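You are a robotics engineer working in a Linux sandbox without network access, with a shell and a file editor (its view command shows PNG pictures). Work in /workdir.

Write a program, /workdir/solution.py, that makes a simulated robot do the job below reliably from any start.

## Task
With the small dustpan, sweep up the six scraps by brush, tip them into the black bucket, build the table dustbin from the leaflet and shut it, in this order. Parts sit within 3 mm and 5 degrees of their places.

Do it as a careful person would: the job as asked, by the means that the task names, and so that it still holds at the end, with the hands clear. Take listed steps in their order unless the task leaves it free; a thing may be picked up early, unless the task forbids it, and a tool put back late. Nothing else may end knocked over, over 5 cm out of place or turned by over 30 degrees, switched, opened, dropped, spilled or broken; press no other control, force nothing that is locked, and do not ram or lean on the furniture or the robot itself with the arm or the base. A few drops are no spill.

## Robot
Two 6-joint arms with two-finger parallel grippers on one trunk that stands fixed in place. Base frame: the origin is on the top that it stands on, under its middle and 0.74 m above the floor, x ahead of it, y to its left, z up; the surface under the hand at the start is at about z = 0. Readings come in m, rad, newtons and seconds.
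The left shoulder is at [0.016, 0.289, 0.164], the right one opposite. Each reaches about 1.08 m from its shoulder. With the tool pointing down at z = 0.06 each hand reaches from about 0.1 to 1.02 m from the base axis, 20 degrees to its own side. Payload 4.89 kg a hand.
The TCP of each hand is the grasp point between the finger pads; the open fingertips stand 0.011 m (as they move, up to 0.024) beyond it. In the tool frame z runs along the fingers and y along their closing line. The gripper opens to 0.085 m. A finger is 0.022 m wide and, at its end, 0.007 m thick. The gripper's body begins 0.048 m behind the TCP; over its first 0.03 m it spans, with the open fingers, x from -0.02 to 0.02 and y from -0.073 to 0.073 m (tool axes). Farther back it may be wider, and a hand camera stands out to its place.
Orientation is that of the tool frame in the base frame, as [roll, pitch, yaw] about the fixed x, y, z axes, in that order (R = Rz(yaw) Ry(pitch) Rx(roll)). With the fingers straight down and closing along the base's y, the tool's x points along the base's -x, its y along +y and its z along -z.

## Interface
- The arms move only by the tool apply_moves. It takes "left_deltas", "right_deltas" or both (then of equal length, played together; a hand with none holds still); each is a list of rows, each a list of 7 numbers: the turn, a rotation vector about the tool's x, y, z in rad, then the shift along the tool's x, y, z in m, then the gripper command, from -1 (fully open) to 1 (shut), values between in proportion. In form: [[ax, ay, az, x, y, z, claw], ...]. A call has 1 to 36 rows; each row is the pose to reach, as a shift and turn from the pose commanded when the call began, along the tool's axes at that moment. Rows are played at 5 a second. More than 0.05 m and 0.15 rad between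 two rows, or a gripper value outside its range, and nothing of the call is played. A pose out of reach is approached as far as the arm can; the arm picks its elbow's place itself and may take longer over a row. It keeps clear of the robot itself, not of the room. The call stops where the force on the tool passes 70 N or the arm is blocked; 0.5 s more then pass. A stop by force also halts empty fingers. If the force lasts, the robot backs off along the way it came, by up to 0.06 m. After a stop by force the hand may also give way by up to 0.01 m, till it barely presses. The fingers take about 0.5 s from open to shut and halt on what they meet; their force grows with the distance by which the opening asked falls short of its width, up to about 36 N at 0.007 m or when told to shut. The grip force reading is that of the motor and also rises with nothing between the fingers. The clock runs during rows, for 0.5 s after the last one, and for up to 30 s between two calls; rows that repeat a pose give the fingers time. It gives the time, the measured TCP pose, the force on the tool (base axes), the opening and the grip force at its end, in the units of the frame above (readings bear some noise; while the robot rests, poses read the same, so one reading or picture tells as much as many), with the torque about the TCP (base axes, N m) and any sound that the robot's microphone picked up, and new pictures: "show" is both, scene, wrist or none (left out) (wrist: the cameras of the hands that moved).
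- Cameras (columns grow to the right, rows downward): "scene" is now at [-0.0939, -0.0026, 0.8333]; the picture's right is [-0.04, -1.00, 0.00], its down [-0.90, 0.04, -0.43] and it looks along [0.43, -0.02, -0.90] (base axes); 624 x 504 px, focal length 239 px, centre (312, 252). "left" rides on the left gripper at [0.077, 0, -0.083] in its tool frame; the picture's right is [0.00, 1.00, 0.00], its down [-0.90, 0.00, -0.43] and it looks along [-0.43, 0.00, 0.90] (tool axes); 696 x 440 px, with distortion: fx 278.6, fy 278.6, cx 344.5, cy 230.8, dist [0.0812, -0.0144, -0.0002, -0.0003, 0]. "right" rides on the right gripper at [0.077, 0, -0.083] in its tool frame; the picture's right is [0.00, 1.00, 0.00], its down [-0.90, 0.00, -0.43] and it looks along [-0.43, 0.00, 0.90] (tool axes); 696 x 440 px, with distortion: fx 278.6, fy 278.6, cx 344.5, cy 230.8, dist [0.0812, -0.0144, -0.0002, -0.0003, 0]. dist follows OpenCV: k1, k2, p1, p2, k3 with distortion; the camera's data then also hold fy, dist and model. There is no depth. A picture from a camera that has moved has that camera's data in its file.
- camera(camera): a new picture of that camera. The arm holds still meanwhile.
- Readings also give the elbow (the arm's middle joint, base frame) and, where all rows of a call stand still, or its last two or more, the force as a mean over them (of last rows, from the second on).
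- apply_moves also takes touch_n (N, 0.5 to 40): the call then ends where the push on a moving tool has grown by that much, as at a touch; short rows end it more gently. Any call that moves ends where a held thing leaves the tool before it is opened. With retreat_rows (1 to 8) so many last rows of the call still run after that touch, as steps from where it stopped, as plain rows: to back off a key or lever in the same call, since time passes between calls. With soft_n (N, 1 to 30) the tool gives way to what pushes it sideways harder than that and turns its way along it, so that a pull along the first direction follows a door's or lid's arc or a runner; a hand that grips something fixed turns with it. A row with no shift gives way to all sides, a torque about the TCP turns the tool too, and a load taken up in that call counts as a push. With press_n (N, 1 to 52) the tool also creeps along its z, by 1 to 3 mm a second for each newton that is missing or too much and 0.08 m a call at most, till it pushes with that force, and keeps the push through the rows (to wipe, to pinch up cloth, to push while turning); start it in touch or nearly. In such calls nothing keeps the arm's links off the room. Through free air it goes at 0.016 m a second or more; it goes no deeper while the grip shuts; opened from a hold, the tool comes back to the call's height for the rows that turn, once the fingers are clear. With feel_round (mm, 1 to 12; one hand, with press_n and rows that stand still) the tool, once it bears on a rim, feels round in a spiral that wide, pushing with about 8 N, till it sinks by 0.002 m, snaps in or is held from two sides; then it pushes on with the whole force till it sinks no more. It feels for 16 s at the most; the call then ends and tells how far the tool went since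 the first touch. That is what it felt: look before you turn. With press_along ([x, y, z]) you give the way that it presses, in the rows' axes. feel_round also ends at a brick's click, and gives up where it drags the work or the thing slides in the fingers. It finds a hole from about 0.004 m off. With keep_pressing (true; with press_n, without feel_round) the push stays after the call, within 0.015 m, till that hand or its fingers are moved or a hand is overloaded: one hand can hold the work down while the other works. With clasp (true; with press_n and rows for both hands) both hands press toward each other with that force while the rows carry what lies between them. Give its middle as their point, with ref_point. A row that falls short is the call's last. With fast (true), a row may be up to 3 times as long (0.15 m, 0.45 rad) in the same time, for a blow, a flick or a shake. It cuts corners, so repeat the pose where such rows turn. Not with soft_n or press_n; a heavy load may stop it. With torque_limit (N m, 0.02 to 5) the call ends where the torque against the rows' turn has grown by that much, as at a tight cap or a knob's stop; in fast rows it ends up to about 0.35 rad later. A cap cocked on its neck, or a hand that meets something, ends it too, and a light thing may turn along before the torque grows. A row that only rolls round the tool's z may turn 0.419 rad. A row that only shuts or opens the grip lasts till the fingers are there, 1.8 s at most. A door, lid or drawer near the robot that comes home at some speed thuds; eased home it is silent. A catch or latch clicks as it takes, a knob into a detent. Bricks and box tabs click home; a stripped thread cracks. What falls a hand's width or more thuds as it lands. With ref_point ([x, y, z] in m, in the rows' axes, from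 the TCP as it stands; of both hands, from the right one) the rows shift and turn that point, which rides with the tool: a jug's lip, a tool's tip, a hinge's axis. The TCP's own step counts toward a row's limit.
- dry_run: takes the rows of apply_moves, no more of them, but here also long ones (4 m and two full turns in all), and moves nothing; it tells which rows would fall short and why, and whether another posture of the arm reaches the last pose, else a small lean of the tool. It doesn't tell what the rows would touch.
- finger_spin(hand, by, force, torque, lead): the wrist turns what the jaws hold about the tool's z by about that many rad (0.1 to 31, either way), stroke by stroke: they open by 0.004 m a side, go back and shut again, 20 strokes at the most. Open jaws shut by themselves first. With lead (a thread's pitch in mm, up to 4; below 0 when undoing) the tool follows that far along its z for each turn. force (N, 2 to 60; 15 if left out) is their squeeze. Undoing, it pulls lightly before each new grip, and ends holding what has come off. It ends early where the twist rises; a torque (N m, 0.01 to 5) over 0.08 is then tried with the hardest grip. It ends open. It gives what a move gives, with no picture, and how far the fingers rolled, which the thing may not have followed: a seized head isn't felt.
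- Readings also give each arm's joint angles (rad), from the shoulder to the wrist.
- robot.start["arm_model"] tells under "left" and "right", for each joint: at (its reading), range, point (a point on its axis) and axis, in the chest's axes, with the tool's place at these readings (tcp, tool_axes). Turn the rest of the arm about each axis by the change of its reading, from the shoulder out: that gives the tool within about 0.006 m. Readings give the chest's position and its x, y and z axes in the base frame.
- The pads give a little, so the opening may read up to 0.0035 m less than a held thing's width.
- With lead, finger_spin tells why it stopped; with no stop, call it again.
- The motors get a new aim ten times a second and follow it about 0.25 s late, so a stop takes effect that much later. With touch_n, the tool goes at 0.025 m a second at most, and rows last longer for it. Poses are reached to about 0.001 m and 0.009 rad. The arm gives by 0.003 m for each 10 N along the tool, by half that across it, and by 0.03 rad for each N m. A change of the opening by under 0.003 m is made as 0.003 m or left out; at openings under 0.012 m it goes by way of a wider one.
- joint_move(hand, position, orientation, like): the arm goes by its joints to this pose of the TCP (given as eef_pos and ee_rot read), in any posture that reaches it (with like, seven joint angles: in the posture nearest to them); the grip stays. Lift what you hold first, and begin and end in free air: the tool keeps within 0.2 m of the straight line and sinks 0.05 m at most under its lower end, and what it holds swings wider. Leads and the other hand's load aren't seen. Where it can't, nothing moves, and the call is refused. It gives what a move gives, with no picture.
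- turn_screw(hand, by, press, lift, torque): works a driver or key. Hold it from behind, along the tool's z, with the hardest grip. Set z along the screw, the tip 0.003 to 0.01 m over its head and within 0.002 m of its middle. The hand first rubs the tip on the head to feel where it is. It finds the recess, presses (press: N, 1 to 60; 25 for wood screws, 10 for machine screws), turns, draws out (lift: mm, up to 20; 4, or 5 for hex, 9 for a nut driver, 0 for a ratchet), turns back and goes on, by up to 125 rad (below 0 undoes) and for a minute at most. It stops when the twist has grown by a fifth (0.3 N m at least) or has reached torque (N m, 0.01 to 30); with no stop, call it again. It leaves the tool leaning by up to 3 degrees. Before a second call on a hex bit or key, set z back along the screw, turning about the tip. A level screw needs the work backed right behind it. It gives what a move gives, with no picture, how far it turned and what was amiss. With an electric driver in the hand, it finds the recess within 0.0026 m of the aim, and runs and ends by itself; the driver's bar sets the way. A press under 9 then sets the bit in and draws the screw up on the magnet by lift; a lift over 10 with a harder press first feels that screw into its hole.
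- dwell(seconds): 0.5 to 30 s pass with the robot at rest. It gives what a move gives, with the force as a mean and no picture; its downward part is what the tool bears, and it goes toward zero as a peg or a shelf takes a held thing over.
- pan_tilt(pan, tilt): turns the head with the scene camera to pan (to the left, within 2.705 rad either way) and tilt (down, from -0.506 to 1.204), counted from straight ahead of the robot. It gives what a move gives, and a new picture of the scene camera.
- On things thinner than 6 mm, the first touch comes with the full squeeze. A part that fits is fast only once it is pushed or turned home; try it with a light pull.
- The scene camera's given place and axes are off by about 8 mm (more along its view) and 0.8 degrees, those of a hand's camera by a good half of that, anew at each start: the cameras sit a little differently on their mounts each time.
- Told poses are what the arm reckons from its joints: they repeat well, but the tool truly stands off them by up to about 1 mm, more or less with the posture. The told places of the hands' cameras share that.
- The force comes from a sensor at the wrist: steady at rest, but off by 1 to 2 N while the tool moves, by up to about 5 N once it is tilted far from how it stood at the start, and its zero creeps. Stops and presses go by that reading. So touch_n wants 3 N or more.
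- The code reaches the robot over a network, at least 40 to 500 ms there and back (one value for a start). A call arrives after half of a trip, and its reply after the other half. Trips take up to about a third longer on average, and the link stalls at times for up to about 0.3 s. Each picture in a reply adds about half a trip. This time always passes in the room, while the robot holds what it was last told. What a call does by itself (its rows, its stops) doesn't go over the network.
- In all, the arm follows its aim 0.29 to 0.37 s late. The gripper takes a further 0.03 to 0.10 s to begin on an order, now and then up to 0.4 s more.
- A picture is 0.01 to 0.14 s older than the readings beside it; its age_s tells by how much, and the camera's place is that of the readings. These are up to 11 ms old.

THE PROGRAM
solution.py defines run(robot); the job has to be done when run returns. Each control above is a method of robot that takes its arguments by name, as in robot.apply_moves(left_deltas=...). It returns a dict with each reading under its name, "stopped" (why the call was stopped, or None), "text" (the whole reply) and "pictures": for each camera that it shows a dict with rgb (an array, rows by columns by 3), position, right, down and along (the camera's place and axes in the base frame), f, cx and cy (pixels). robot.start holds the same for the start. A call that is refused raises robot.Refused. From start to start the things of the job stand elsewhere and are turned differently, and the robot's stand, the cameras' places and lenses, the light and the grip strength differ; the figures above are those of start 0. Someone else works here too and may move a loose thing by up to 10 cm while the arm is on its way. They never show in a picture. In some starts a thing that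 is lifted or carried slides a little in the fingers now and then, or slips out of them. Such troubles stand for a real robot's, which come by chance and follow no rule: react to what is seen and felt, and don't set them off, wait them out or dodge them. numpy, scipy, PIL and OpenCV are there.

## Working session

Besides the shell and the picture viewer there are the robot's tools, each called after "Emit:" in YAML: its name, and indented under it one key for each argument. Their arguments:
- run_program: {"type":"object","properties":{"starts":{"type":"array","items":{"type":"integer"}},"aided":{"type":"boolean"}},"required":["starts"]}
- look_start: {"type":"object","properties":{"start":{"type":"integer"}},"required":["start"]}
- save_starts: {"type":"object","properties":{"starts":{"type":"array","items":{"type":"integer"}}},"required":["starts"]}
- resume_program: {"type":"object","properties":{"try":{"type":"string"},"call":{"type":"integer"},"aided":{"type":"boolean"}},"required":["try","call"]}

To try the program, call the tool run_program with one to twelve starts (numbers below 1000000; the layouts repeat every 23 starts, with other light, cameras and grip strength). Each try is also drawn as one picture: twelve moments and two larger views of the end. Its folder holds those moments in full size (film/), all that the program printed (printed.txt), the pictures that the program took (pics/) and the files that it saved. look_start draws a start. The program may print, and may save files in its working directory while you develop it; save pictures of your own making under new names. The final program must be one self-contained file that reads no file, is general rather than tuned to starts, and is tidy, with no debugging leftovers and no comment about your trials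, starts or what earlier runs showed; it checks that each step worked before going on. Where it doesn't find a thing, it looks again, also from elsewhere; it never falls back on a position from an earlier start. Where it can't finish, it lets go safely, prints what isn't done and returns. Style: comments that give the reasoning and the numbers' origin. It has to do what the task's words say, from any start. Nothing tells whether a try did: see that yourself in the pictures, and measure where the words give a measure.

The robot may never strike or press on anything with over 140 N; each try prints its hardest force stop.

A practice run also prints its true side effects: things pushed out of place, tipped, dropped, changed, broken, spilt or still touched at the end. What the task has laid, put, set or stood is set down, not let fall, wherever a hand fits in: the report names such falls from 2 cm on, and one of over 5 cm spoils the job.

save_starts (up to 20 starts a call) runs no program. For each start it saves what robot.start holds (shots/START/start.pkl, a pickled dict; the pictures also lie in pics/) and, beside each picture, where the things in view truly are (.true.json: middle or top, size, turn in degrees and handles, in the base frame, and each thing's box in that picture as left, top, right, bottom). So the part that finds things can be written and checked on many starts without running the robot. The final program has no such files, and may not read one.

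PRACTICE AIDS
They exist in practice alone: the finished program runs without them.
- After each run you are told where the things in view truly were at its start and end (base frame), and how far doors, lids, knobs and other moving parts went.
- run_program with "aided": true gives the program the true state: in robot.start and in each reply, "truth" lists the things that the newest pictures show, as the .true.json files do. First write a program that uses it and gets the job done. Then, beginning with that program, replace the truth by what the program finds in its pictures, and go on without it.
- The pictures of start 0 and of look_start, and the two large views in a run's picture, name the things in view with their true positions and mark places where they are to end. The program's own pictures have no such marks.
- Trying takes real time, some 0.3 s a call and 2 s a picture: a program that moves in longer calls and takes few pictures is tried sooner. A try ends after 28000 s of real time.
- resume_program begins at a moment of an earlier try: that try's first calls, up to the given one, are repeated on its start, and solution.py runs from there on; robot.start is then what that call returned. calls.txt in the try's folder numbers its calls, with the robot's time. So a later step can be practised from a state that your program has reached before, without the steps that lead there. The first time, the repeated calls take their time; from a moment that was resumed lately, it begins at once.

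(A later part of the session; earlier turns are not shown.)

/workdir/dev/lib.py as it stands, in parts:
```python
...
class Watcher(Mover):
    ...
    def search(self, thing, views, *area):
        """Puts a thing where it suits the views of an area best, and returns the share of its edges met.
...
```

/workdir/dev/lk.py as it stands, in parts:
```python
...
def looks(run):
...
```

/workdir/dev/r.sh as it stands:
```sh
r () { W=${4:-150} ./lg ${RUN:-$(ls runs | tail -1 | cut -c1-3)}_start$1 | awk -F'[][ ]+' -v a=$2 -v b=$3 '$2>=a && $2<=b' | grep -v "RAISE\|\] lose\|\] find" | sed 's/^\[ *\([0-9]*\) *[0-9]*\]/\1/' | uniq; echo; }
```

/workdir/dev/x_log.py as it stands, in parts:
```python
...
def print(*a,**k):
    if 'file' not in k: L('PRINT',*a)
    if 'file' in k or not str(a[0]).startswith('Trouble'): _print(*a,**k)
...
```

```bash
cd /workdir; . dev/r.sh; RUN=058 r 33 470 640 170 | head -70; grep -n "^ *50[0-9]\|^ *51[0-2]" runs/058_start33/calls.txt | cut -c1-200; cat src/30_rig.py
```

```text
471 stroke True
487 fu pan pic81 0.66/719 d[-0.2 0.3 0. ] 0.1deg (324.1 -524.0 0.0 y-165 t0.0) | T [ 1. -1. 0.] y-165.0 t0
487 scraps pic 81 [(-83, -265)]
495 hold brush pic82 0.55/71 0.76/71 SLID d[-1.6 -0.4 2.3] r[ 0.1 -1.7 0.2] (317.5 -190.2 32.7 y-6 t1.8) | T [-1. -0. 16.] y-7.0 t4
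497 feel right True left [-0.1 -0.1 -4.9] F [-0. -0. 1.]
502 stroke True
504 STOPPED stopped in row 8 (right hand): the held thing left the tool; the commanded pose is now the measured one
504 HEARD thud
527 fu pan pic85 0.66/705 d[ 0.9 -3.2 0. ] 3.3deg (329.7 -526.1 0.0 y-168 t0.0) | T [ 1. -1. 0.] y-168.0 t0
527 scraps pic 85 [(-63, -272)]
535 hold brush pic86 d[ 0. -0. -0.] r[ 0. -0. 0.] (311.7 -200.3 35.2 y-3 t0.3) 
535 PRINT Trouble: the brush has slipped out of the fingers.
535 brush_in 0.25
553 locate brush 0.26 (97.3 -288.0 0.0 y32 t0.0) 
553 fallen brush pic 90 0.39 (113.6 -430.7 27.8 y67 t46.4) 5s
553 scan
587 locate brush 0.47 (494.5 -582.3 0.0 y63 t0.0) 
587 fallen brush pic 98 0.61 (609.9 105.8 19.7 y5 t32.8) 15s
604 locate brush 0.4 (621.5 98.6 -0.0 y-0 t0.0) 
604 fallen brush pic 102 0.44 (615.5 100.3 -2.2 y1 t1.8) 7s
604 drag brush
611 press 4 left z0.0489 F[-2. -1. -1.] right z0.2737 F[ 1. -1. -1.]
630 locate brush 0.34 (634.7 97.5 0.0 y1 t0.0) 
630 fallen brush pic 106 0.4 (632.0 102.1 5.2 y1 t10.2) 7s
630 scan

500:500 1195.0 s apply_moves
501:501 1197.1 s apply_moves
502:502 1199.8 s apply_moves
503:503 1201.5 s dry_run
504:504 1204.3 s apply_moves
505:505 1205.2 s dry_run
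506:506 1209.3 s apply_moves
507:507 1210.8 s apply_moves
508:508 1211.2 s dry_run
509:509 1216.4 s apply_moves
510:510 1218.0 s apply_moves
511:511 1218.4 s camera
512:512 1219.2 s dry_run
# ---------------------------------------------------------------------------------------
# Driving the robot.
# ---------------------------------------------------------------------------------------

class Rig:
    """Moves the hands to poses in the base frame. Rows count from the pose commanded last,
    which is not told; the measured pose stands in for it, so that errors do not add up."""

    def __init__(self, robot):
        self.robot, self.reading = robot, robot.start
        self.claw = {hand: -1.0 for hand in HANDS}
        self.load = {hand: None for hand in HANDS}      # the thing that a hand holds
        self.hold = {hand: None for hand in HANDS}      # its pose in the tool frame
        self.heard = ""

    def pose(self, hand):
        pose = shift(*self.reading[hand + "_eef_pos"])
        pose[:3, :3] = Rotation.from_euler("xyz", self.reading[hand + "_ee_rot"]).as_matrix()
        return pose

    def gap(self, hand):
        return min(max(self.reading[hand + "_finger_gap"], 0.0), FULL_GAP)

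    def rows(self, hand, steps):
        return np.column_stack([rotvec(steps), steps[:, :3, 3], np.full(len(steps), self.claw[hand])])

    def refused(self, hand, path):
        """The first pose of a path at which the robot would stop, to keep clear of itself; or None."""
        poses = path[np.unique(np.linspace(0, len(path) - 1, 36).round().astype(int))]
        rows = self.rows(hand, inverse(self.pose(hand)) @ poses)
        # A dry run takes turns as they are written, so they must count on beyond half a turn.
        for before, row in itertools.pairwise(rows):
            if norm(row[:3] - before[:3]) > math.pi:
                row[:3] *= 1 - 2 * math.pi / norm(row[:3])
        rows = rows[:np.append(norm(rows[:, :3]) > 4.5, True).argmax()]      # toward a full turn the axis is lost
        try:
            found = re.search(r"row (\d+): the arm would meet", self.robot.dry_run(**{hand + "_deltas": rows.tolist()})["text"])
        except self.robot.Refused:      # too long a path to be judged
            return None
        return poses[int(found[1]) - 1] if found else None

    def send(self, steps, **options):
        """One call, with the steps that each hand is to make. Returns why it stopped, or None."""
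        options.update({hand + "_deltas": self.rows(hand, poses).tolist() for hand, poses in steps.items()})
        try:
            self.reading = self.robot.apply_moves(**options)
        except self.robot.Refused as refusal:
            raise Trouble(f"a move was refused: {refusal}") from refusal
        self.heard += " " + (self.reading.get("heard") or "")
        for hand, thing in self.load.items():
            if thing:
                thing.put(self.pose(hand) @ self.hold[hand])
        return self.reading["stopped"]

    def play(self, hand, poses, **options):
        """Plays one row a pose. Returns whether that ended at a touch which was felt for."""
        start = self.pose(hand)
        for first in range(0, len(poses), 36):
            rows = np.array(poses[first:first + 36])
            stopped = self.send({hand: inverse(start) @ rows}, **options)
            if stopped and "as much as was asked" in stopped:
                return True
            if stopped:
                raise Trouble(f"the {hand} hand {stopped}")
            # Poses are reached to 0.009 rad, which skews the far end of a long call by some mm.
            distance, angle = apart(self.pose(hand), rows[-1])
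            if distance > 0.012 or angle > 0.05:
                raise Trouble(f"the {hand} hand fell {distance:.3f} m and {angle:.2f} rad short")
            start = rows[-1]
        return False

    def follow(self, hand, path, pace=1.0):
        """Runs along a path at this share of the top speed (a row may be 0.05 m and 0.15 rad),
        with a soft start and stop. The last pose is repeated, since the arm lags by 0.37 s."""
        path = np.concatenate([self.pose(hand)[None], path])
        steps = inverse(path[:-1]) @ path[1:]
        cost = np.maximum(norm(steps[:, :3, 3]) / 0.047, norm(rotvec(steps)) / 0.14) / pace
        clock = np.concatenate([[0], np.cumsum(cost + 1e-9)])
        count = math.ceil(clock[-1]) + (2 if clock[-1] > 1.5 else 0)
        speed = np.minimum(1, np.minimum(np.arange(1, count + 1), np.arange(count, 0, -1)) / 2.5)
        rows = []
        for at in np.cumsum(speed) / speed.sum() * clock[-1]:
            i = min(np.searchsorted(clock, at, side="right") - 1, len(steps) - 1)
            part = (at - clock[i]) / (clock[i + 1] - clock[i])
            rows.append(path[i] @ nudge(part * np.concatenate([steps[i, :3, 3], rotvec(steps[i])])))
        self.play(hand, rows + rows[-1:])

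    def glide(self, hand, goal, pace=0.4):
        self.follow(hand, line(self.pose(hand), goal), pace)

    def feel(self, hand, goal, step=0.004, force=4.0):
        """Goes straight toward a pose and tells whether it touched something on the way. A stop
        comes 0.25 s late, so the last 5 mm, where a touch is likeliest, go in rows of 1 mm."""
        start = self.pose(hand)
        way = goal[:3, 3] - start[:3, 3]
        near = shift(*-way * min(0.005 / (norm(way) + 1e-9), 1)) @ goal
        return self.play(hand, np.concatenate([line(start, near, step), line(near, goal, MM)]), touch_n=force)

    def grip(self, hand, gap):
        """Asks for this opening, 0 being the hardest grip, and returns the one reached."""
        claw = float(np.clip(1 - 2 * gap / FULL_GAP, -1, 1))
        if claw != self.claw[hand]:
            self.claw[hand] = claw
            self.send({hand: np.tile(np.eye(4), (3, 1, 1))})
        return self.gap(hand)
```

```bash
cd /workdir/dev; export OMP_NUM_THREADS=1; cat > /tmp/a.py <<'E'
import sys; sys.path.insert(0,'/workdir/dev')
from lk import *
L=looks('058_start33')
ims=[]
for k in sorted(L):
    if 82<=k<=100:
        t=[x for x in L[k]['truth'] if 'brush' in x['name'] and 'comb' not in x['name'] and 'hook' not in x['name'] or x['name']=='bristles']
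        print(k,L[k]['hand'],[{a:b for a,b in x.items() if a not in ('box',)} for x in t])
E
python3 /tmp/a.py | cut -c1-330 | head -12; cat crop.py
```

```text
82 right [{'name': 'hand brush', 'centre': [0.316, -0.19, 0.074], 'size': [0.085, 0.034, 0.024], 'yaw': -7.0, 'tilt': 4, 'foot_top_z': [0.059, 0.089]}, {'name': 'bristles', 'centre': [0.319, -0.183, 0.047], 'moves': 'turns', 'axis': [0.99, -0.12, 0.07], 'pivot': [0.318, -0.182, 0.062], 'now': 0.0, 'shut_open': [-45.0, 45.0]}]
83 left [{'name': 'bristles', 'centre': [0.491, -0.584, 0.039], 'moves': 'turns', 'axis': [0.45, 0.89, 0.0], 'pivot': [0.491, -0.584, 0.024], 'now': 0.1, 'shut_open': [-45.0, 45.0]}]
84 left []
85 left []
86 right []
87 right []
88 right []
89 right []
90 left [{'name': 'bristles', 'centre': [0.491, -0.584, 0.039], 'moves': 'turns', 'axis': [0.45, 0.89, 0.0], 'pivot': [0.491, -0.584, 0.024], 'now': 0.1, 'shut_open': [-45.0, 45.0]}]
91 right []
92 right [{'name': 'bristles', 'centre': [0.506, -0.591, 0.039], 'moves': 'turns', 'axis': [0.45, 0.89, 0.0], 'pivot': [0.506, -0.591, 0.024], 'now': 0.2, 'shut_open': [-45.0, 45.0]}, {'name': 'bristles', 'centre': [0.491, -0.584, 0.039], 'moves': 'turns', 'axis': [0.45, 0.89, 0.0], 'pivot': [0.491, -0.584, 0.024], 'now': 0.1, '
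93 right []
# crop.py RUN size x y z pic... : crops round a world point
import sys,glob,cv2,numpy as np
sys.path.insert(0,'/workdir/dev')
from lk import *
run=sys.argv[1]; S=float(sys.argv[2]); L=looks(run); ims=[]
for a in sys.argv[3:]:
    n,*p=a.split(','); v=view_of(L[int(n)])[0]
    if p: pt=np.array(list(map(float,p))+[0])[:3]/1000
    c=v.pixels(pt); r=S/norm(v.camera[:3,3]-pt)*280/2
    M=np.array([[150/r,0,150-c[0]*150/r],[0,150/r,150-c[1]*150/r]])
    im=cv2.warpAffine(v.rgb[...,::-1].copy(),M,(300,300),flags=cv2.INTER_CUBIC); cv2.putText(im,n,(3,14),0,0.5,(0,255,255),1); ims.append(im)
ims+=[0*ims[0]]*(-len(ims)%4 if len(ims)>4 else 0)
cv2.imwrite('/workdir/pics/t.png',np.vstack([np.hstack(ims[i:i+4]) for i in range(0,len(ims),4)]))
```

```bash
cd /workdir/dev; export OMP_NUM_THREADS=1; python3 crop.py 058_start33 0.22 83,495,-585,25 90 92 93 95 96 97 98; grep -n "brush" ../runs/058_start33/log.txt | sed -n 1,12p | cut -c1-160;  grep -n "brush" ../runs/058_start30/log.txt | grep -v "hold\|lose" | cut -c1-200 | head -30
```

```text
9:[  60   104]  locate brush 0.5 (435.3 -391.4 0.0 y-11 t0.0)  | true-mid [-0. -1. 16.] y-10.0 t0
45:[ 135   297] brush_in 0.0
46:[ 135   297]  close_on brush <right w34 c0.37 at[ 3.  0. 55.] lean15>
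47:[ 140   305]   fu brush pic30 0.74/74 d[ 0.4 -0.9  0. ] 1.2deg (435.7 -392.3 0.0 y-10 t0.0)  | true-mid [-1.  0. 16.] y-10.0 t0
50:[ 144   314]   fu brush pic31 0.60/73 d[-0.3  0.6 -0.2] 0.6deg (435.1 -391.5 -0.1 y-10 t0.4)  | true-mid [-0. -0. 16.] y-10.0 t0
51:[ 146   317]  hold brush pic32 0.91/66 0.93/66  d[-0.2  0.2  0.1] r[0.2 0.2 0.1] (434.9 -391.5 25.4 y-10 t0.5)  | true-mid [-0. -0. 16.] y-10.0 t0
54:[ 176   391]  hold brush pic36 0.89/66 0.89/66  d[-0.2  0.3 -0.1] r[ 0.1  0.2 -0.1] (245.9 -193.3 35.5 y19 t0.0)  | true-mid [ 0. -1. 17.] y19.0 t0
64:[ 226   498]  put_back brush
66:[ 234   522]    hold brush pic44 0.56/66 0.89/66 SLID d[-1.2 -0.1  3.5] r[-0.1  0.1  0.2] (435.9 -392.8 21.2 y-10 t0.3)  | true-mid [-1. -0. 17.] y-11.0 t0
68:[ 240   533]   fu brush pic45 0.73/74 d[ 4.  -0.4  0. ] 1.4deg (439.7 -392.7 0.0 y-12 t0.0)  | true-mid [-1. -0. 16.] y-12.0 t0
82:[ 263   582] brush_in 0.0
83:[ 263   582]  close_on brush <right w34 c0.62 at[ 3.  0. 55.] lean15>
9:[  59    80]  locate brush 0.5 (434.5 -391.6 -0.0 y-11 t0.0)  | true-mid [ 0. -0. 16.] y-10.0 t0
42:[ 117   214] brush_in 0.0
44:[ 122   222]   fu brush pic26 0.71/74 d[ 0.7 -0.1  0. ] 1.2deg (435.2 -391.7 -0.0 y-10 t0.0)  | true-mid [-0. -0. 16.] y-10.0 t0
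47:[ 126   229]   fu brush pic27 0.47/81 d[-0.3  0.2 -0.1] 0.5deg (434.8 -392.2 -0.1 y-11 t0.3)  | true-mid [ 0.  0. 16.] y-10.0 t0
54:[ 153   266]  RAISE Trouble the brush has slipped out of the fingers in stroke
55:[ 153   266] PRINT Trouble: the brush has slipped out of the fingers.
57:[ 153   266] brush_in 0.25
58:[ 153   266]  find brush
59:[ 170   295]   locate brush 0.54 (458.4 -396.3 -0.0 y-11 t0.0)  | true-mid [-0. -1. 16.] y-11.0 t0
60:[ 170   295]   fallen brush pic 36 0.56 (457.7 -396.5 0.4 y169 t0.7)  | true-mid [ 0. -1. 16.] y-11.0 t0 6s
62:[ 176   314]   fu brush pic37 0.76/74 d[ 0.3 -0.2  0. ] 0.3deg (458.7 -396.5 -0.0 y-11 t0.0)  | true-mid [-1. -1. 16.] y-11.0 t0
65:[ 180   321]   fu brush pic38 0.50/82 d[-0.8  0.2 -0.1] 0.0deg (457.7 -397.1 -0.1 y-11 t0.4)  | true-mid [ 0. -0. 16.] y-11.0 t1
79:[ 270   494]  put_back brush
83:[ 284   516]   fu brush pic52 0.78/74 d[ 4.9 -0.5  0. ] 0.1deg (440.1 -392.2 -0.0 y-10 t0.0)  | true-mid [-0. -1. 16.] y-10.0 t0
97:[ 307   552] brush_in 0.0
99:[ 312   558]   fu brush pic59 0.70/74 d[0.4 0.1 0. ] 0.2deg (440.5 -392.2 -0.0 y-10 t0.0)  | true-mid [-0. -1. 16.] y-10.0 t0
102:[ 316   565]   fu brush pic60 0.50/78 d[-0.6 -0.1 -0.1] 0.5deg (439.9 -393.0 -0.1 y-10 t0.1)  | true-mid [ 0. -0. 16.] y-10.0 t0
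142:[ 555  1083]  put_back brush
146:[ 569  1114]   fu brush pic94 0.74/74 d[8.1 0.3 0. ] 1.0deg (443.3 -391.4 -0.0 y-11 t0.0)  | true-mid [ 1. -1. 16.] y-11.0 t0
160:[ 593  1165] brush_in 0.0
162:[ 598  1170]   fu brush pic101 0.62/125 d[0.8 0.2 0. ] 0.3deg (444.1 -391.2 -0.0 y-11 t0.0)  | true-mid [-0. -1. 16.] y-11.0 t0
165:[ 602  1177]   fu brush pic102 0.44/116 d[ 0.7  0.9 -0.1] 0.1deg (444.8 -390.5 -0.1 y-10 t0.1)  | true-mid [-1. -1. 16.] y-10.0 t0
170:[ 621  1207]  put_back brush
174:[ 631  1224]   fu brush pic108 0.59/125 d[-0.8 -0.1  0. ] 0.4deg (434.4 -391.8 -0.0 y-10 t0.0)  | true-mid [-0. -0. 16.] y-10.0 t0
187:[ 653  1277] brush_in 0.0
189:[ 658  1284]   fu brush pic114 0.59/125 d[0.4 0.1 0. ] 0.0deg (434.8 -391.7 -0.0 y-10 t0.0)  | true-mid [-1. -0. 16.] y-10.0 t0
192:[ 662  1291]   fu brush pic115 0.41/117 d[ 0.4  0.2 -0.1] 1.0deg (435.3 -392.1 -0.0 y-11 t0.3)  | true-mid [-1.  0. 16.] y-10.0 t0
201:[ 717  1383]  put_back brush
205:[ 731  1409]   fu brush pic125 0.62/123 d[-10.5   1.4   0. ] 0.1deg (424.7 -390.3 -0.0 y-10 t0.0)  | true-mid [-1. -1. 16.] y-10.0 t0
221:[ 800  1520] brush_in 0.0
```

View /workdir/pics/t.png

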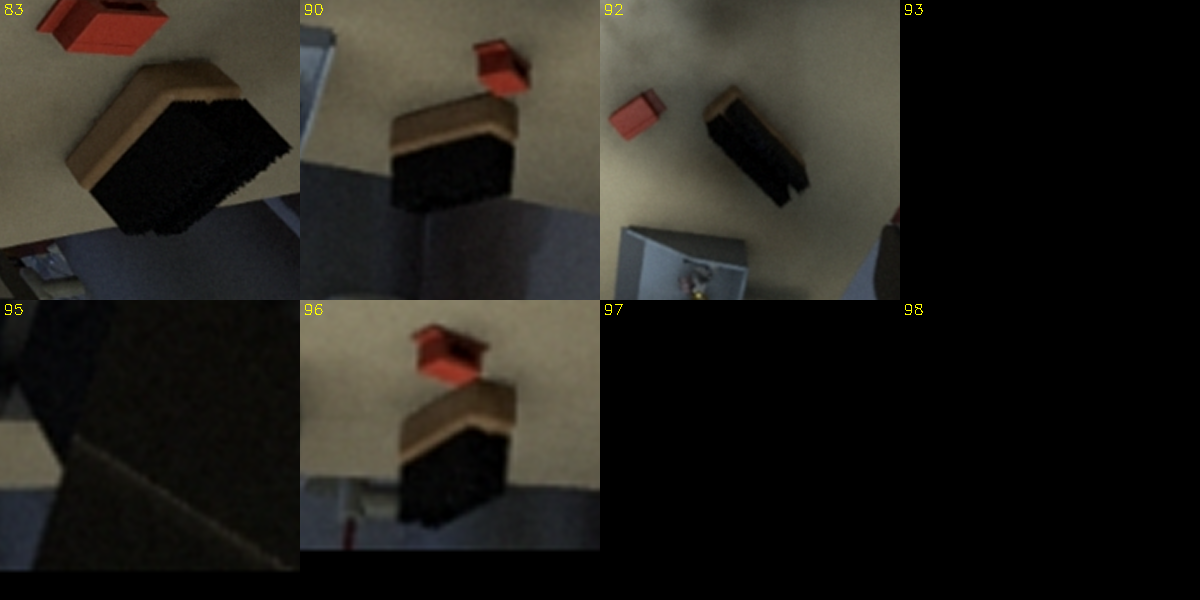

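```bash
cd /workdir; for r in runs/05[5-8]_start*; do python3 - $r <<'E'
import sys,re
r=sys.argv[1]; L=open(r+'/log.txt').read().split('\n'); last=None; out=[]
for i,l in enumerate(L):
    m=re.match(r'\[ *(\d+) +(\d+)\] *(.*)',l)
    if not m: continue
    c,t,s=int(m[1]),int(m[2]),m[3]
    if s.startswith('close_on'): last=(s.split()[1],t)
    if ('STOPPED' in s and 'left the tool' in s) or ('PRINT' in s and 'slipped' in s):
        if out and out[-1][0]==last: continue
        nxt=next((x for x in L[i:i+60] if re.search(r'fallen %s'%last[0],x)),'')
        p=re.search(r'\(([-\d. ]+) y(\S+) t([\d.]+)\)',nxt)
        out.append((last,'%s@%d +%ds t%s'%(last[0],c,t-last[1],p[3] if p else '?')))
print(r[5:].replace('_start','/'),'takes',sum('close_on' in l and 'RAISE' not in l for l in L),[o[1] for o in out]) if out else print(r[5:].replace('_start','/'),'-',end='; ')
E
done
```

```text
055/0 -; 055/3 -; 055/4 -; 055/5 -; 055/7 -; 055/8 -; 056/12 -; 056/13 -; 056/14 -; 056/16 -; 056/17 -; 056/18 -; 056/19 -; 056/20 -; 057/12 takes 24 ['bucket@322 +57s t7.7', 'roll@517 +30s t11.3', 'shell@621 +25s t88.6', 'hoop@831 +22s t0.4', 'collar@909 +30s t1.3']
057/13 takes 14 ['bucket@582 +63s t0.3']
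057/14 takes 10 ['pod@124 +34s t0.9', 'bucket@603 +53s t85.0']
057/15 -; 057/16 takes 37 ['pan@384 +32s t1.2', 'pod@609 +39s t0.7', 'shell@684 +42s t?', 'bucket@775 +32s t87.5', 'hoop@1293 +20s t0.0', 'hoop@1332 +41s t0.1', 'hook@1461 +42s t0.7']
057/17 takes 4 ['bucket@286 +61s t88.8']
057/18 takes 32 ['bucket@352 +53s t87.9', 'shell@956 +39s t7.5', 'hoop@1085 +27s t0.1', 'label@1447 +38s t90.2']
057/19 takes 24 ['shell@620 +33s t0.2', 'hoop@746 +27s t0.2', 'label@1052 +65s t89.9', 'label@1146 +32s t83.1']
057/20 takes 20 ['collar@715 +37s t1.6', 'comb@884 +48s t1.9']
057/21 takes 30 ['bucket@417 +46s t0.1', 'pod@713 +38s t0.9', 'shell@790 +37s t21.2', 'bucket@888 +36s t0.1', 'hoop@961 +38s t0.2', 'collar@1119 +33s t1.4', 'hook@1233 +50s t87.6']
057/22 takes 13 ['hook@104 +43s t?', 'brush@219 +44s t2.0', 'roll@636 +25s t8.1', 'pod@703 +31s t85.4']
057/23 takes 31 ['pod@964 +32s t0.7', 'shell@1017 +39s t0.4', 'hoop@1139 +24s t0.3', 'collar@1217 +41s t0.8']
058/24 -; 058/25 -; 058/26 -; 058/27 -; 058/28 -; 058/29 takes 18 ['collar@840 +27s t6.5']
058/30 takes 31 ['brush@130 +19s t0.7', 'comb@1474 +34s t89.3', 'comb@1544 +29s t40.8']
058/31 -; 058/32 -; 058/33 takes 14 ['brush@504 +622s t46.4']
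058/34 -; 058/35 takes 21 ['hoop@639 +28s t0.3', 'collar@707 +31s t1.4', 'collar@791 +42s t1.3']Traceback (most recent call last):
  File "<stdin>", line 10, in <module>
  File "<stdin>", line 10, in <genexpr>
TypeError: 'NoneType' object is not subscriptable
Traceback (most recent call last):
  File "<stdin>", line 10, in <module>
  File "<stdin>", line 10, in <genexpr>
TypeError: 'NoneType' object is not subscriptable
Traceback (most recent call last):
  File "<stdin>", line 10, in <module>
  File "<stdin>", line 10, in <genexpr>
TypeError: 'NoneType' object is not subscriptable
Traceback (most recent call last):
  File "<stdin>", line 10, in <module>
  File "<stdin>", line 10, in <genexpr>
TypeError: 'NoneType' object is not subscriptable
Traceback (most recent call last):
  File "<stdin>", line 10, in <module>
  File "<stdin>", line 10, in <genexpr>
TypeError: 'NoneType' object is not subscriptable
Traceback (most recent call last):
  File "<stdin>", line 10, in <module>
  File "<stdin>", line 10, in <genexpr>
TypeError: 'NoneType' object is not subscriptable
```

```bash
cd /workdir; grep -n "close_on brush\|hold brush\|stroke" runs/058_start33/log.txt | cut -c1-150 | sed -n 1,32p; echo; . dev/r.sh; RUN=058 r 29 815 845 170;  RUN=058 r 35 625 800 150 | grep "hold\|STOP\|HEARD\|close_on\|PRINT"
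```

```text
46:[ 135   297]  close_on brush <right w34 c0.37 at[ 3.  0. 55.] lean15>
51:[ 146   317]  hold brush pic32 0.91/66 0.93/66  d[-0.2  0.2  0.1] r[0.2 0.2 0.1] (434.9 -391.5 25.4 y-10 t0.5)  | true-mid [-0. -0. 16.] y-10.0 t0
54:[ 176   391]  hold brush pic36 0.89/66 0.89/66  d[-0.2  0.3 -0.1] r[ 0.1  0.2 -0.1] (245.9 -193.3 35.5 y19 t0.0)  | true-mid [ 0. -1. 17.] y19.0 t0
56:[ 183   411]  stroke True
66:[ 234   522]    hold brush pic44 0.56/66 0.89/66 SLID d[-1.2 -0.1  3.5] r[-0.1  0.1  0.2] (435.9 -392.8 21.2 y-10 t0.3)  | true-mid [-1. -0. 17.] y
83:[ 263   582]  close_on brush <right w34 c0.62 at[ 3.  0. 55.] lean15>
88:[ 274   602]  hold brush pic54 0.89/71 0.90/71  d[-0.3 -0.2  0. ] r[ 0.   0.1 -0. ] (439.4 -391.7 24.4 y-11 t0.4)  | true-mid [-1. -0. 17.] y-12.0 
91:[ 298   672]  hold brush pic58 0.52/71 0.80/71 SLID d[-1.6 -0.3  4.4] r[ 0.   0.6 -0. ] (335.6 -210.4 30.9 y-11 t0.6)  | true-mid [-1. -1. 17.] y-1
93:[ 305   694]  stroke True
97:[ 331   750]  hold brush pic62 0.85/71 0.85/71  d[0.3 0.3 0.2] r[-0.1 -0.1 -0. ] (229.0 -243.5 35.4 y21 t0.1)  | true-mid [ 0. -1. 17.] y20.0 t0
99:[ 338   771]  stroke True
103:[ 365   830]  hold brush pic66 0.43/71 0.79/71 SLID d[-0.9  0.6  5.6] r[-0.5  0.4 -0.2] (315.2 -199.9 29.4 y-6 t0.8)  | true-mid [-0. -1. 17.] y-6
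105:[ 372   852]  stroke True
109:[ 398   915]  hold brush pic70 0.73/71 0.76/71  d[-0.4 -0.2 -0.1] r[ 0.2 -0.2  0.1] (314.2 -211.7 35.5 y-5 t0.4)  | true-mid [-1. -0. 17.] y-6.0 t
111:[ 405   937]  stroke True
114:[ 429  1005]  hold brush pic74 0.70/71 0.73/71  d[-0.1  0.1  0. ] r[ 0.  -0.5 -0.2] (315.4 -208.5 35.8 y-7 t0.2)  | true-mid [-0. -0. 14.] y-8.0 t
116:[ 436  1027]  stroke True
120:[ 464  1087]  hold brush pic78 0.52/71 0.72/71 SLID d[-1.7  0.3  8.5] r[-0.6  0.8 -0.2] (311.9 -207.6 26.7 y-5 t1.3)  | true-mid [-0. -1. 17.] y-6
122:[ 471  1109]  stroke True
125:[ 495  1178]  hold brush pic82 0.55/71 0.76/71 SLID d[-1.6 -0.4  2.3] r[ 0.1 -1.7  0.2] (317.5 -190.2 32.7 y-6 t1.8)  | true-mid [-1. -0. 16.] y-7
127:[ 502  1200]  stroke True
133:[ 535  1312]  hold brush pic86  d[ 0. -0. -0.] r[ 0. -0.  0.] (311.7 -200.3 35.2 y-3 t0.3) 
134:[ 535  1312]  RAISE Trouble the brush has slipped out of the fingers in stroke
160:[ 686  1668]  close_on brush <right w34 c0.77 at[ 3.  0. 55.] lean15>
182:[ 814  1947]  close_on brush <right w34 c0.79 at[-4.  0. 59.] lean15>
193:[ 839  2008]  close_on brush <right w34 c0.96 at[-3.  0. 55.] lean15>
206:[ 871  2069]  close_on brush <right w34 c1.03 at[-7.  0. 54.] lean30>
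237:[ 972  2308]  close_on brush <right w34 c0.33 at[ 0.  0. 55.] lean0>
254:[1051  2480]  close_on brush <right w34 c0.46 at[ 0.  0. 55.] lean0>
271:[1133  2663]  close_on brush <right w34 c0.45 at[ 3.  0. 55.] lean15>
282:[1160  2724]  close_on brush <right w34 c0.70 at[ 0.  0. 55.] lean0>

825 fu plinth pic150 0.46/949 d[0.1 0.2 0. ] 0.4deg (281.9 99.7 -0.0 y-90 t0.0) | T [-1. 0. 0.] y-90.0 t0
825 sits True pic 150 0.48/736 0.61/706 (283.4 99.4 150.0 y-90 t0.0) | T [-1. 1. 0.] y-90.0 t0 [0.2 1.6 0. ]
825 ==== 8 click the collar on (real 1734s)
825 seat collar 0.021
825 close_on collar <left w15 c0.94 at[-62. -24. 35.] lean0>
830 fu collar pic151 0.45/523 d[ 0.4 -1.7 0. ] 0.3deg (498.3 518.5 -0.0 y64 t0.0) | T [-2. 1. 0.] y64.0 t0
834 fu collar pic152 0.43/385 d[ 3.6 -1.2 -0.2] 2.6deg (502.7 518.2 -0.4 y61 t0.4) | T [-2. 1. 1.] y61.0 t1
836 hold collar pic153 0.70/276 0.70/276 d[-0. -0.1 -0.1] r[0.1 0.1 0. ] (502.6 517.9 23.9 y61 t0.1) | T [-2. 1. 2.] y61.0 t1
836 put left to(281.9 99.7 141.0 y-90 t0.0) plinth hoop
840 STOPPED stopped in row 11 (left hand): the held thing left the tool; the commanded pose is now the measured one
840 HEARD thud
840 PRINT Trouble: the left hand stopped in row 11 (left hand): the held thing left the tool; the commanded pose is now the measured one.

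626 close_on hoop <left w4 c1.80 at[ 0. 52. 29.] lean0>
637 hold hoop pic120 0.77/169 0.77/169 d[-0.1 -0.2 0.1] r[-0. 0.1 0.1] (418.2 37.6 25.0 y17 t0.1) | T [-0. -1. 0.] y-163.0 t0
639 STOPPED stopped in row 5 (left hand): the held thing left the tool; the commanded pose is now the measured one
639 PRINT Trouble: the left hand stopped in row 5 (left hand): the held thing left the tool; the commanded pose is now the measured one.
658 close_on hoop <left w4 c1.87 at[ 0. 52. 29.] lean0>
669 hold hoop pic127 0.76/155 0.72/155 d[ 0.3 -0.2 0. ] r[-0. -0. 0.1] (417.9 40.3 24.9 y17 t0.3) | T [-1. -1. 1.] y-163.0 t0
674 hold hoop pic128 0.55/155 0.56/155 d[ 0.7 -0.8 0.5] r[-0.6 0. 0.1] (238.8 -16.1 184.3 y-90 t0.7) | T [0. 0. 1.] y90.0 t0
691 close_on collar <left w15 c0.92 at[ 24. -52. 35.] lean0>
705 hold collar pic134 0.72/257 0.72/257 d[0.1 0. 0. ] r[ 0. 0.1 -0. ] (526.1 295.8 24.6 y177 t0.2) | T [ 1. -2. 0.] y177.0 t0
707 STOPPED stopped in row 9 (left hand): the held thing left the tool; the commanded pose is now the measured one
707 HEARD thud
707 PRINT Trouble: the left hand stopped in row 9 (left hand): the held thing left the tool; the commanded pose is now the measured one.
778 close_on collar <left w15 c1.03 at[ 30. -52. 35.] lean0>
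789 hold collar pic153 0.63/240 0.63/240 d[-0.3 -0.3 0. ] r[-0.1 0.2 0. ] (507.5 327.4 24.7 y154 t0.4) | T [ 1. -2. 0.] y153.0 t0
791 STOPPED stopped in row 9 (left hand): the held thing left the tool; the commanded pose is now the measured one
791 PRINT Trouble: the left hand stopped in row 9 (left hand): the held thing left the tool; the commanded pose is now the measured one.
```

```bash
cd /workdir; . dev/r.sh; RUN=058 r 29 841 915 170; ls runs/058_start29; cd dev; export OMP_NUM_THREADS=1; python3 crop.py 058_start29 0.36 154,287,170,85 155 156 157 158 159 160 161
```

```text
856 locate collar 0.23 (272.3 148.3 0.0 y-88 t0.0) | T [28. 49. 67.] y-83.0 t107
856 fallen collar pic 157 0.41 (198.9 75.5 34.0 y-127 t6.5) | T [100. 112. 35.] y-83.0 t107 13s
856 scan
889 locate collar 0.32 (29.0 250.1 0.0 y-81 t0.0) | T [271. -51. 67.] y-83.0 t107
889 fallen collar pic 165 0.23 (627.1 -363.9 34.5 y92 t23.1) | T [-359. 561. 39.] y-83.0 t107 23s
910 locate collar 0.18 (254.3 164.4 -0.0 y-88 t0.0) | T [46. 33. 67.] y-83.0 t107
910 fallen collar pic 169 0.17 (143.8 385.8 21.9 y-73 t22.1) | T [ 149. -188. 42.] y-83.0 t107 9s
910 drag collar
910 PRINT Trouble: no hand can get at the collar.
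910 drag collar
910 PRINT Trouble: no hand can get at the collar.
910 drag collar
910 PRINT Trouble: no hand can get at the collar.
910 seat collar 0.021
910 drag collar
910 PRINT Trouble: no hand can get at the collar.
910 drag collar
910 PRINT Trouble: no hand can get at the collar.
910 drag collar
910 PRINT Trouble: no hand can get at the collar.
910 PRINT Stopped: no hand can get at the collar

at383_travel.pkl
at387_travel.pkl
at392_travel.pkl
at533_travel.pkl
at840_travel.pkl
at889_travel.pkl
at910_drag.pkl
at99_close_on.pkl
calls.txt
film
film.png
log.txt
looks.pkl
pics
printed.txt
snap1.pkl
snap2.pkl
snap3.pkl
snap4.pkl
snap5.pkl
snap6.pkl
snap7.pkl
snap8.pkl
solution.py
```

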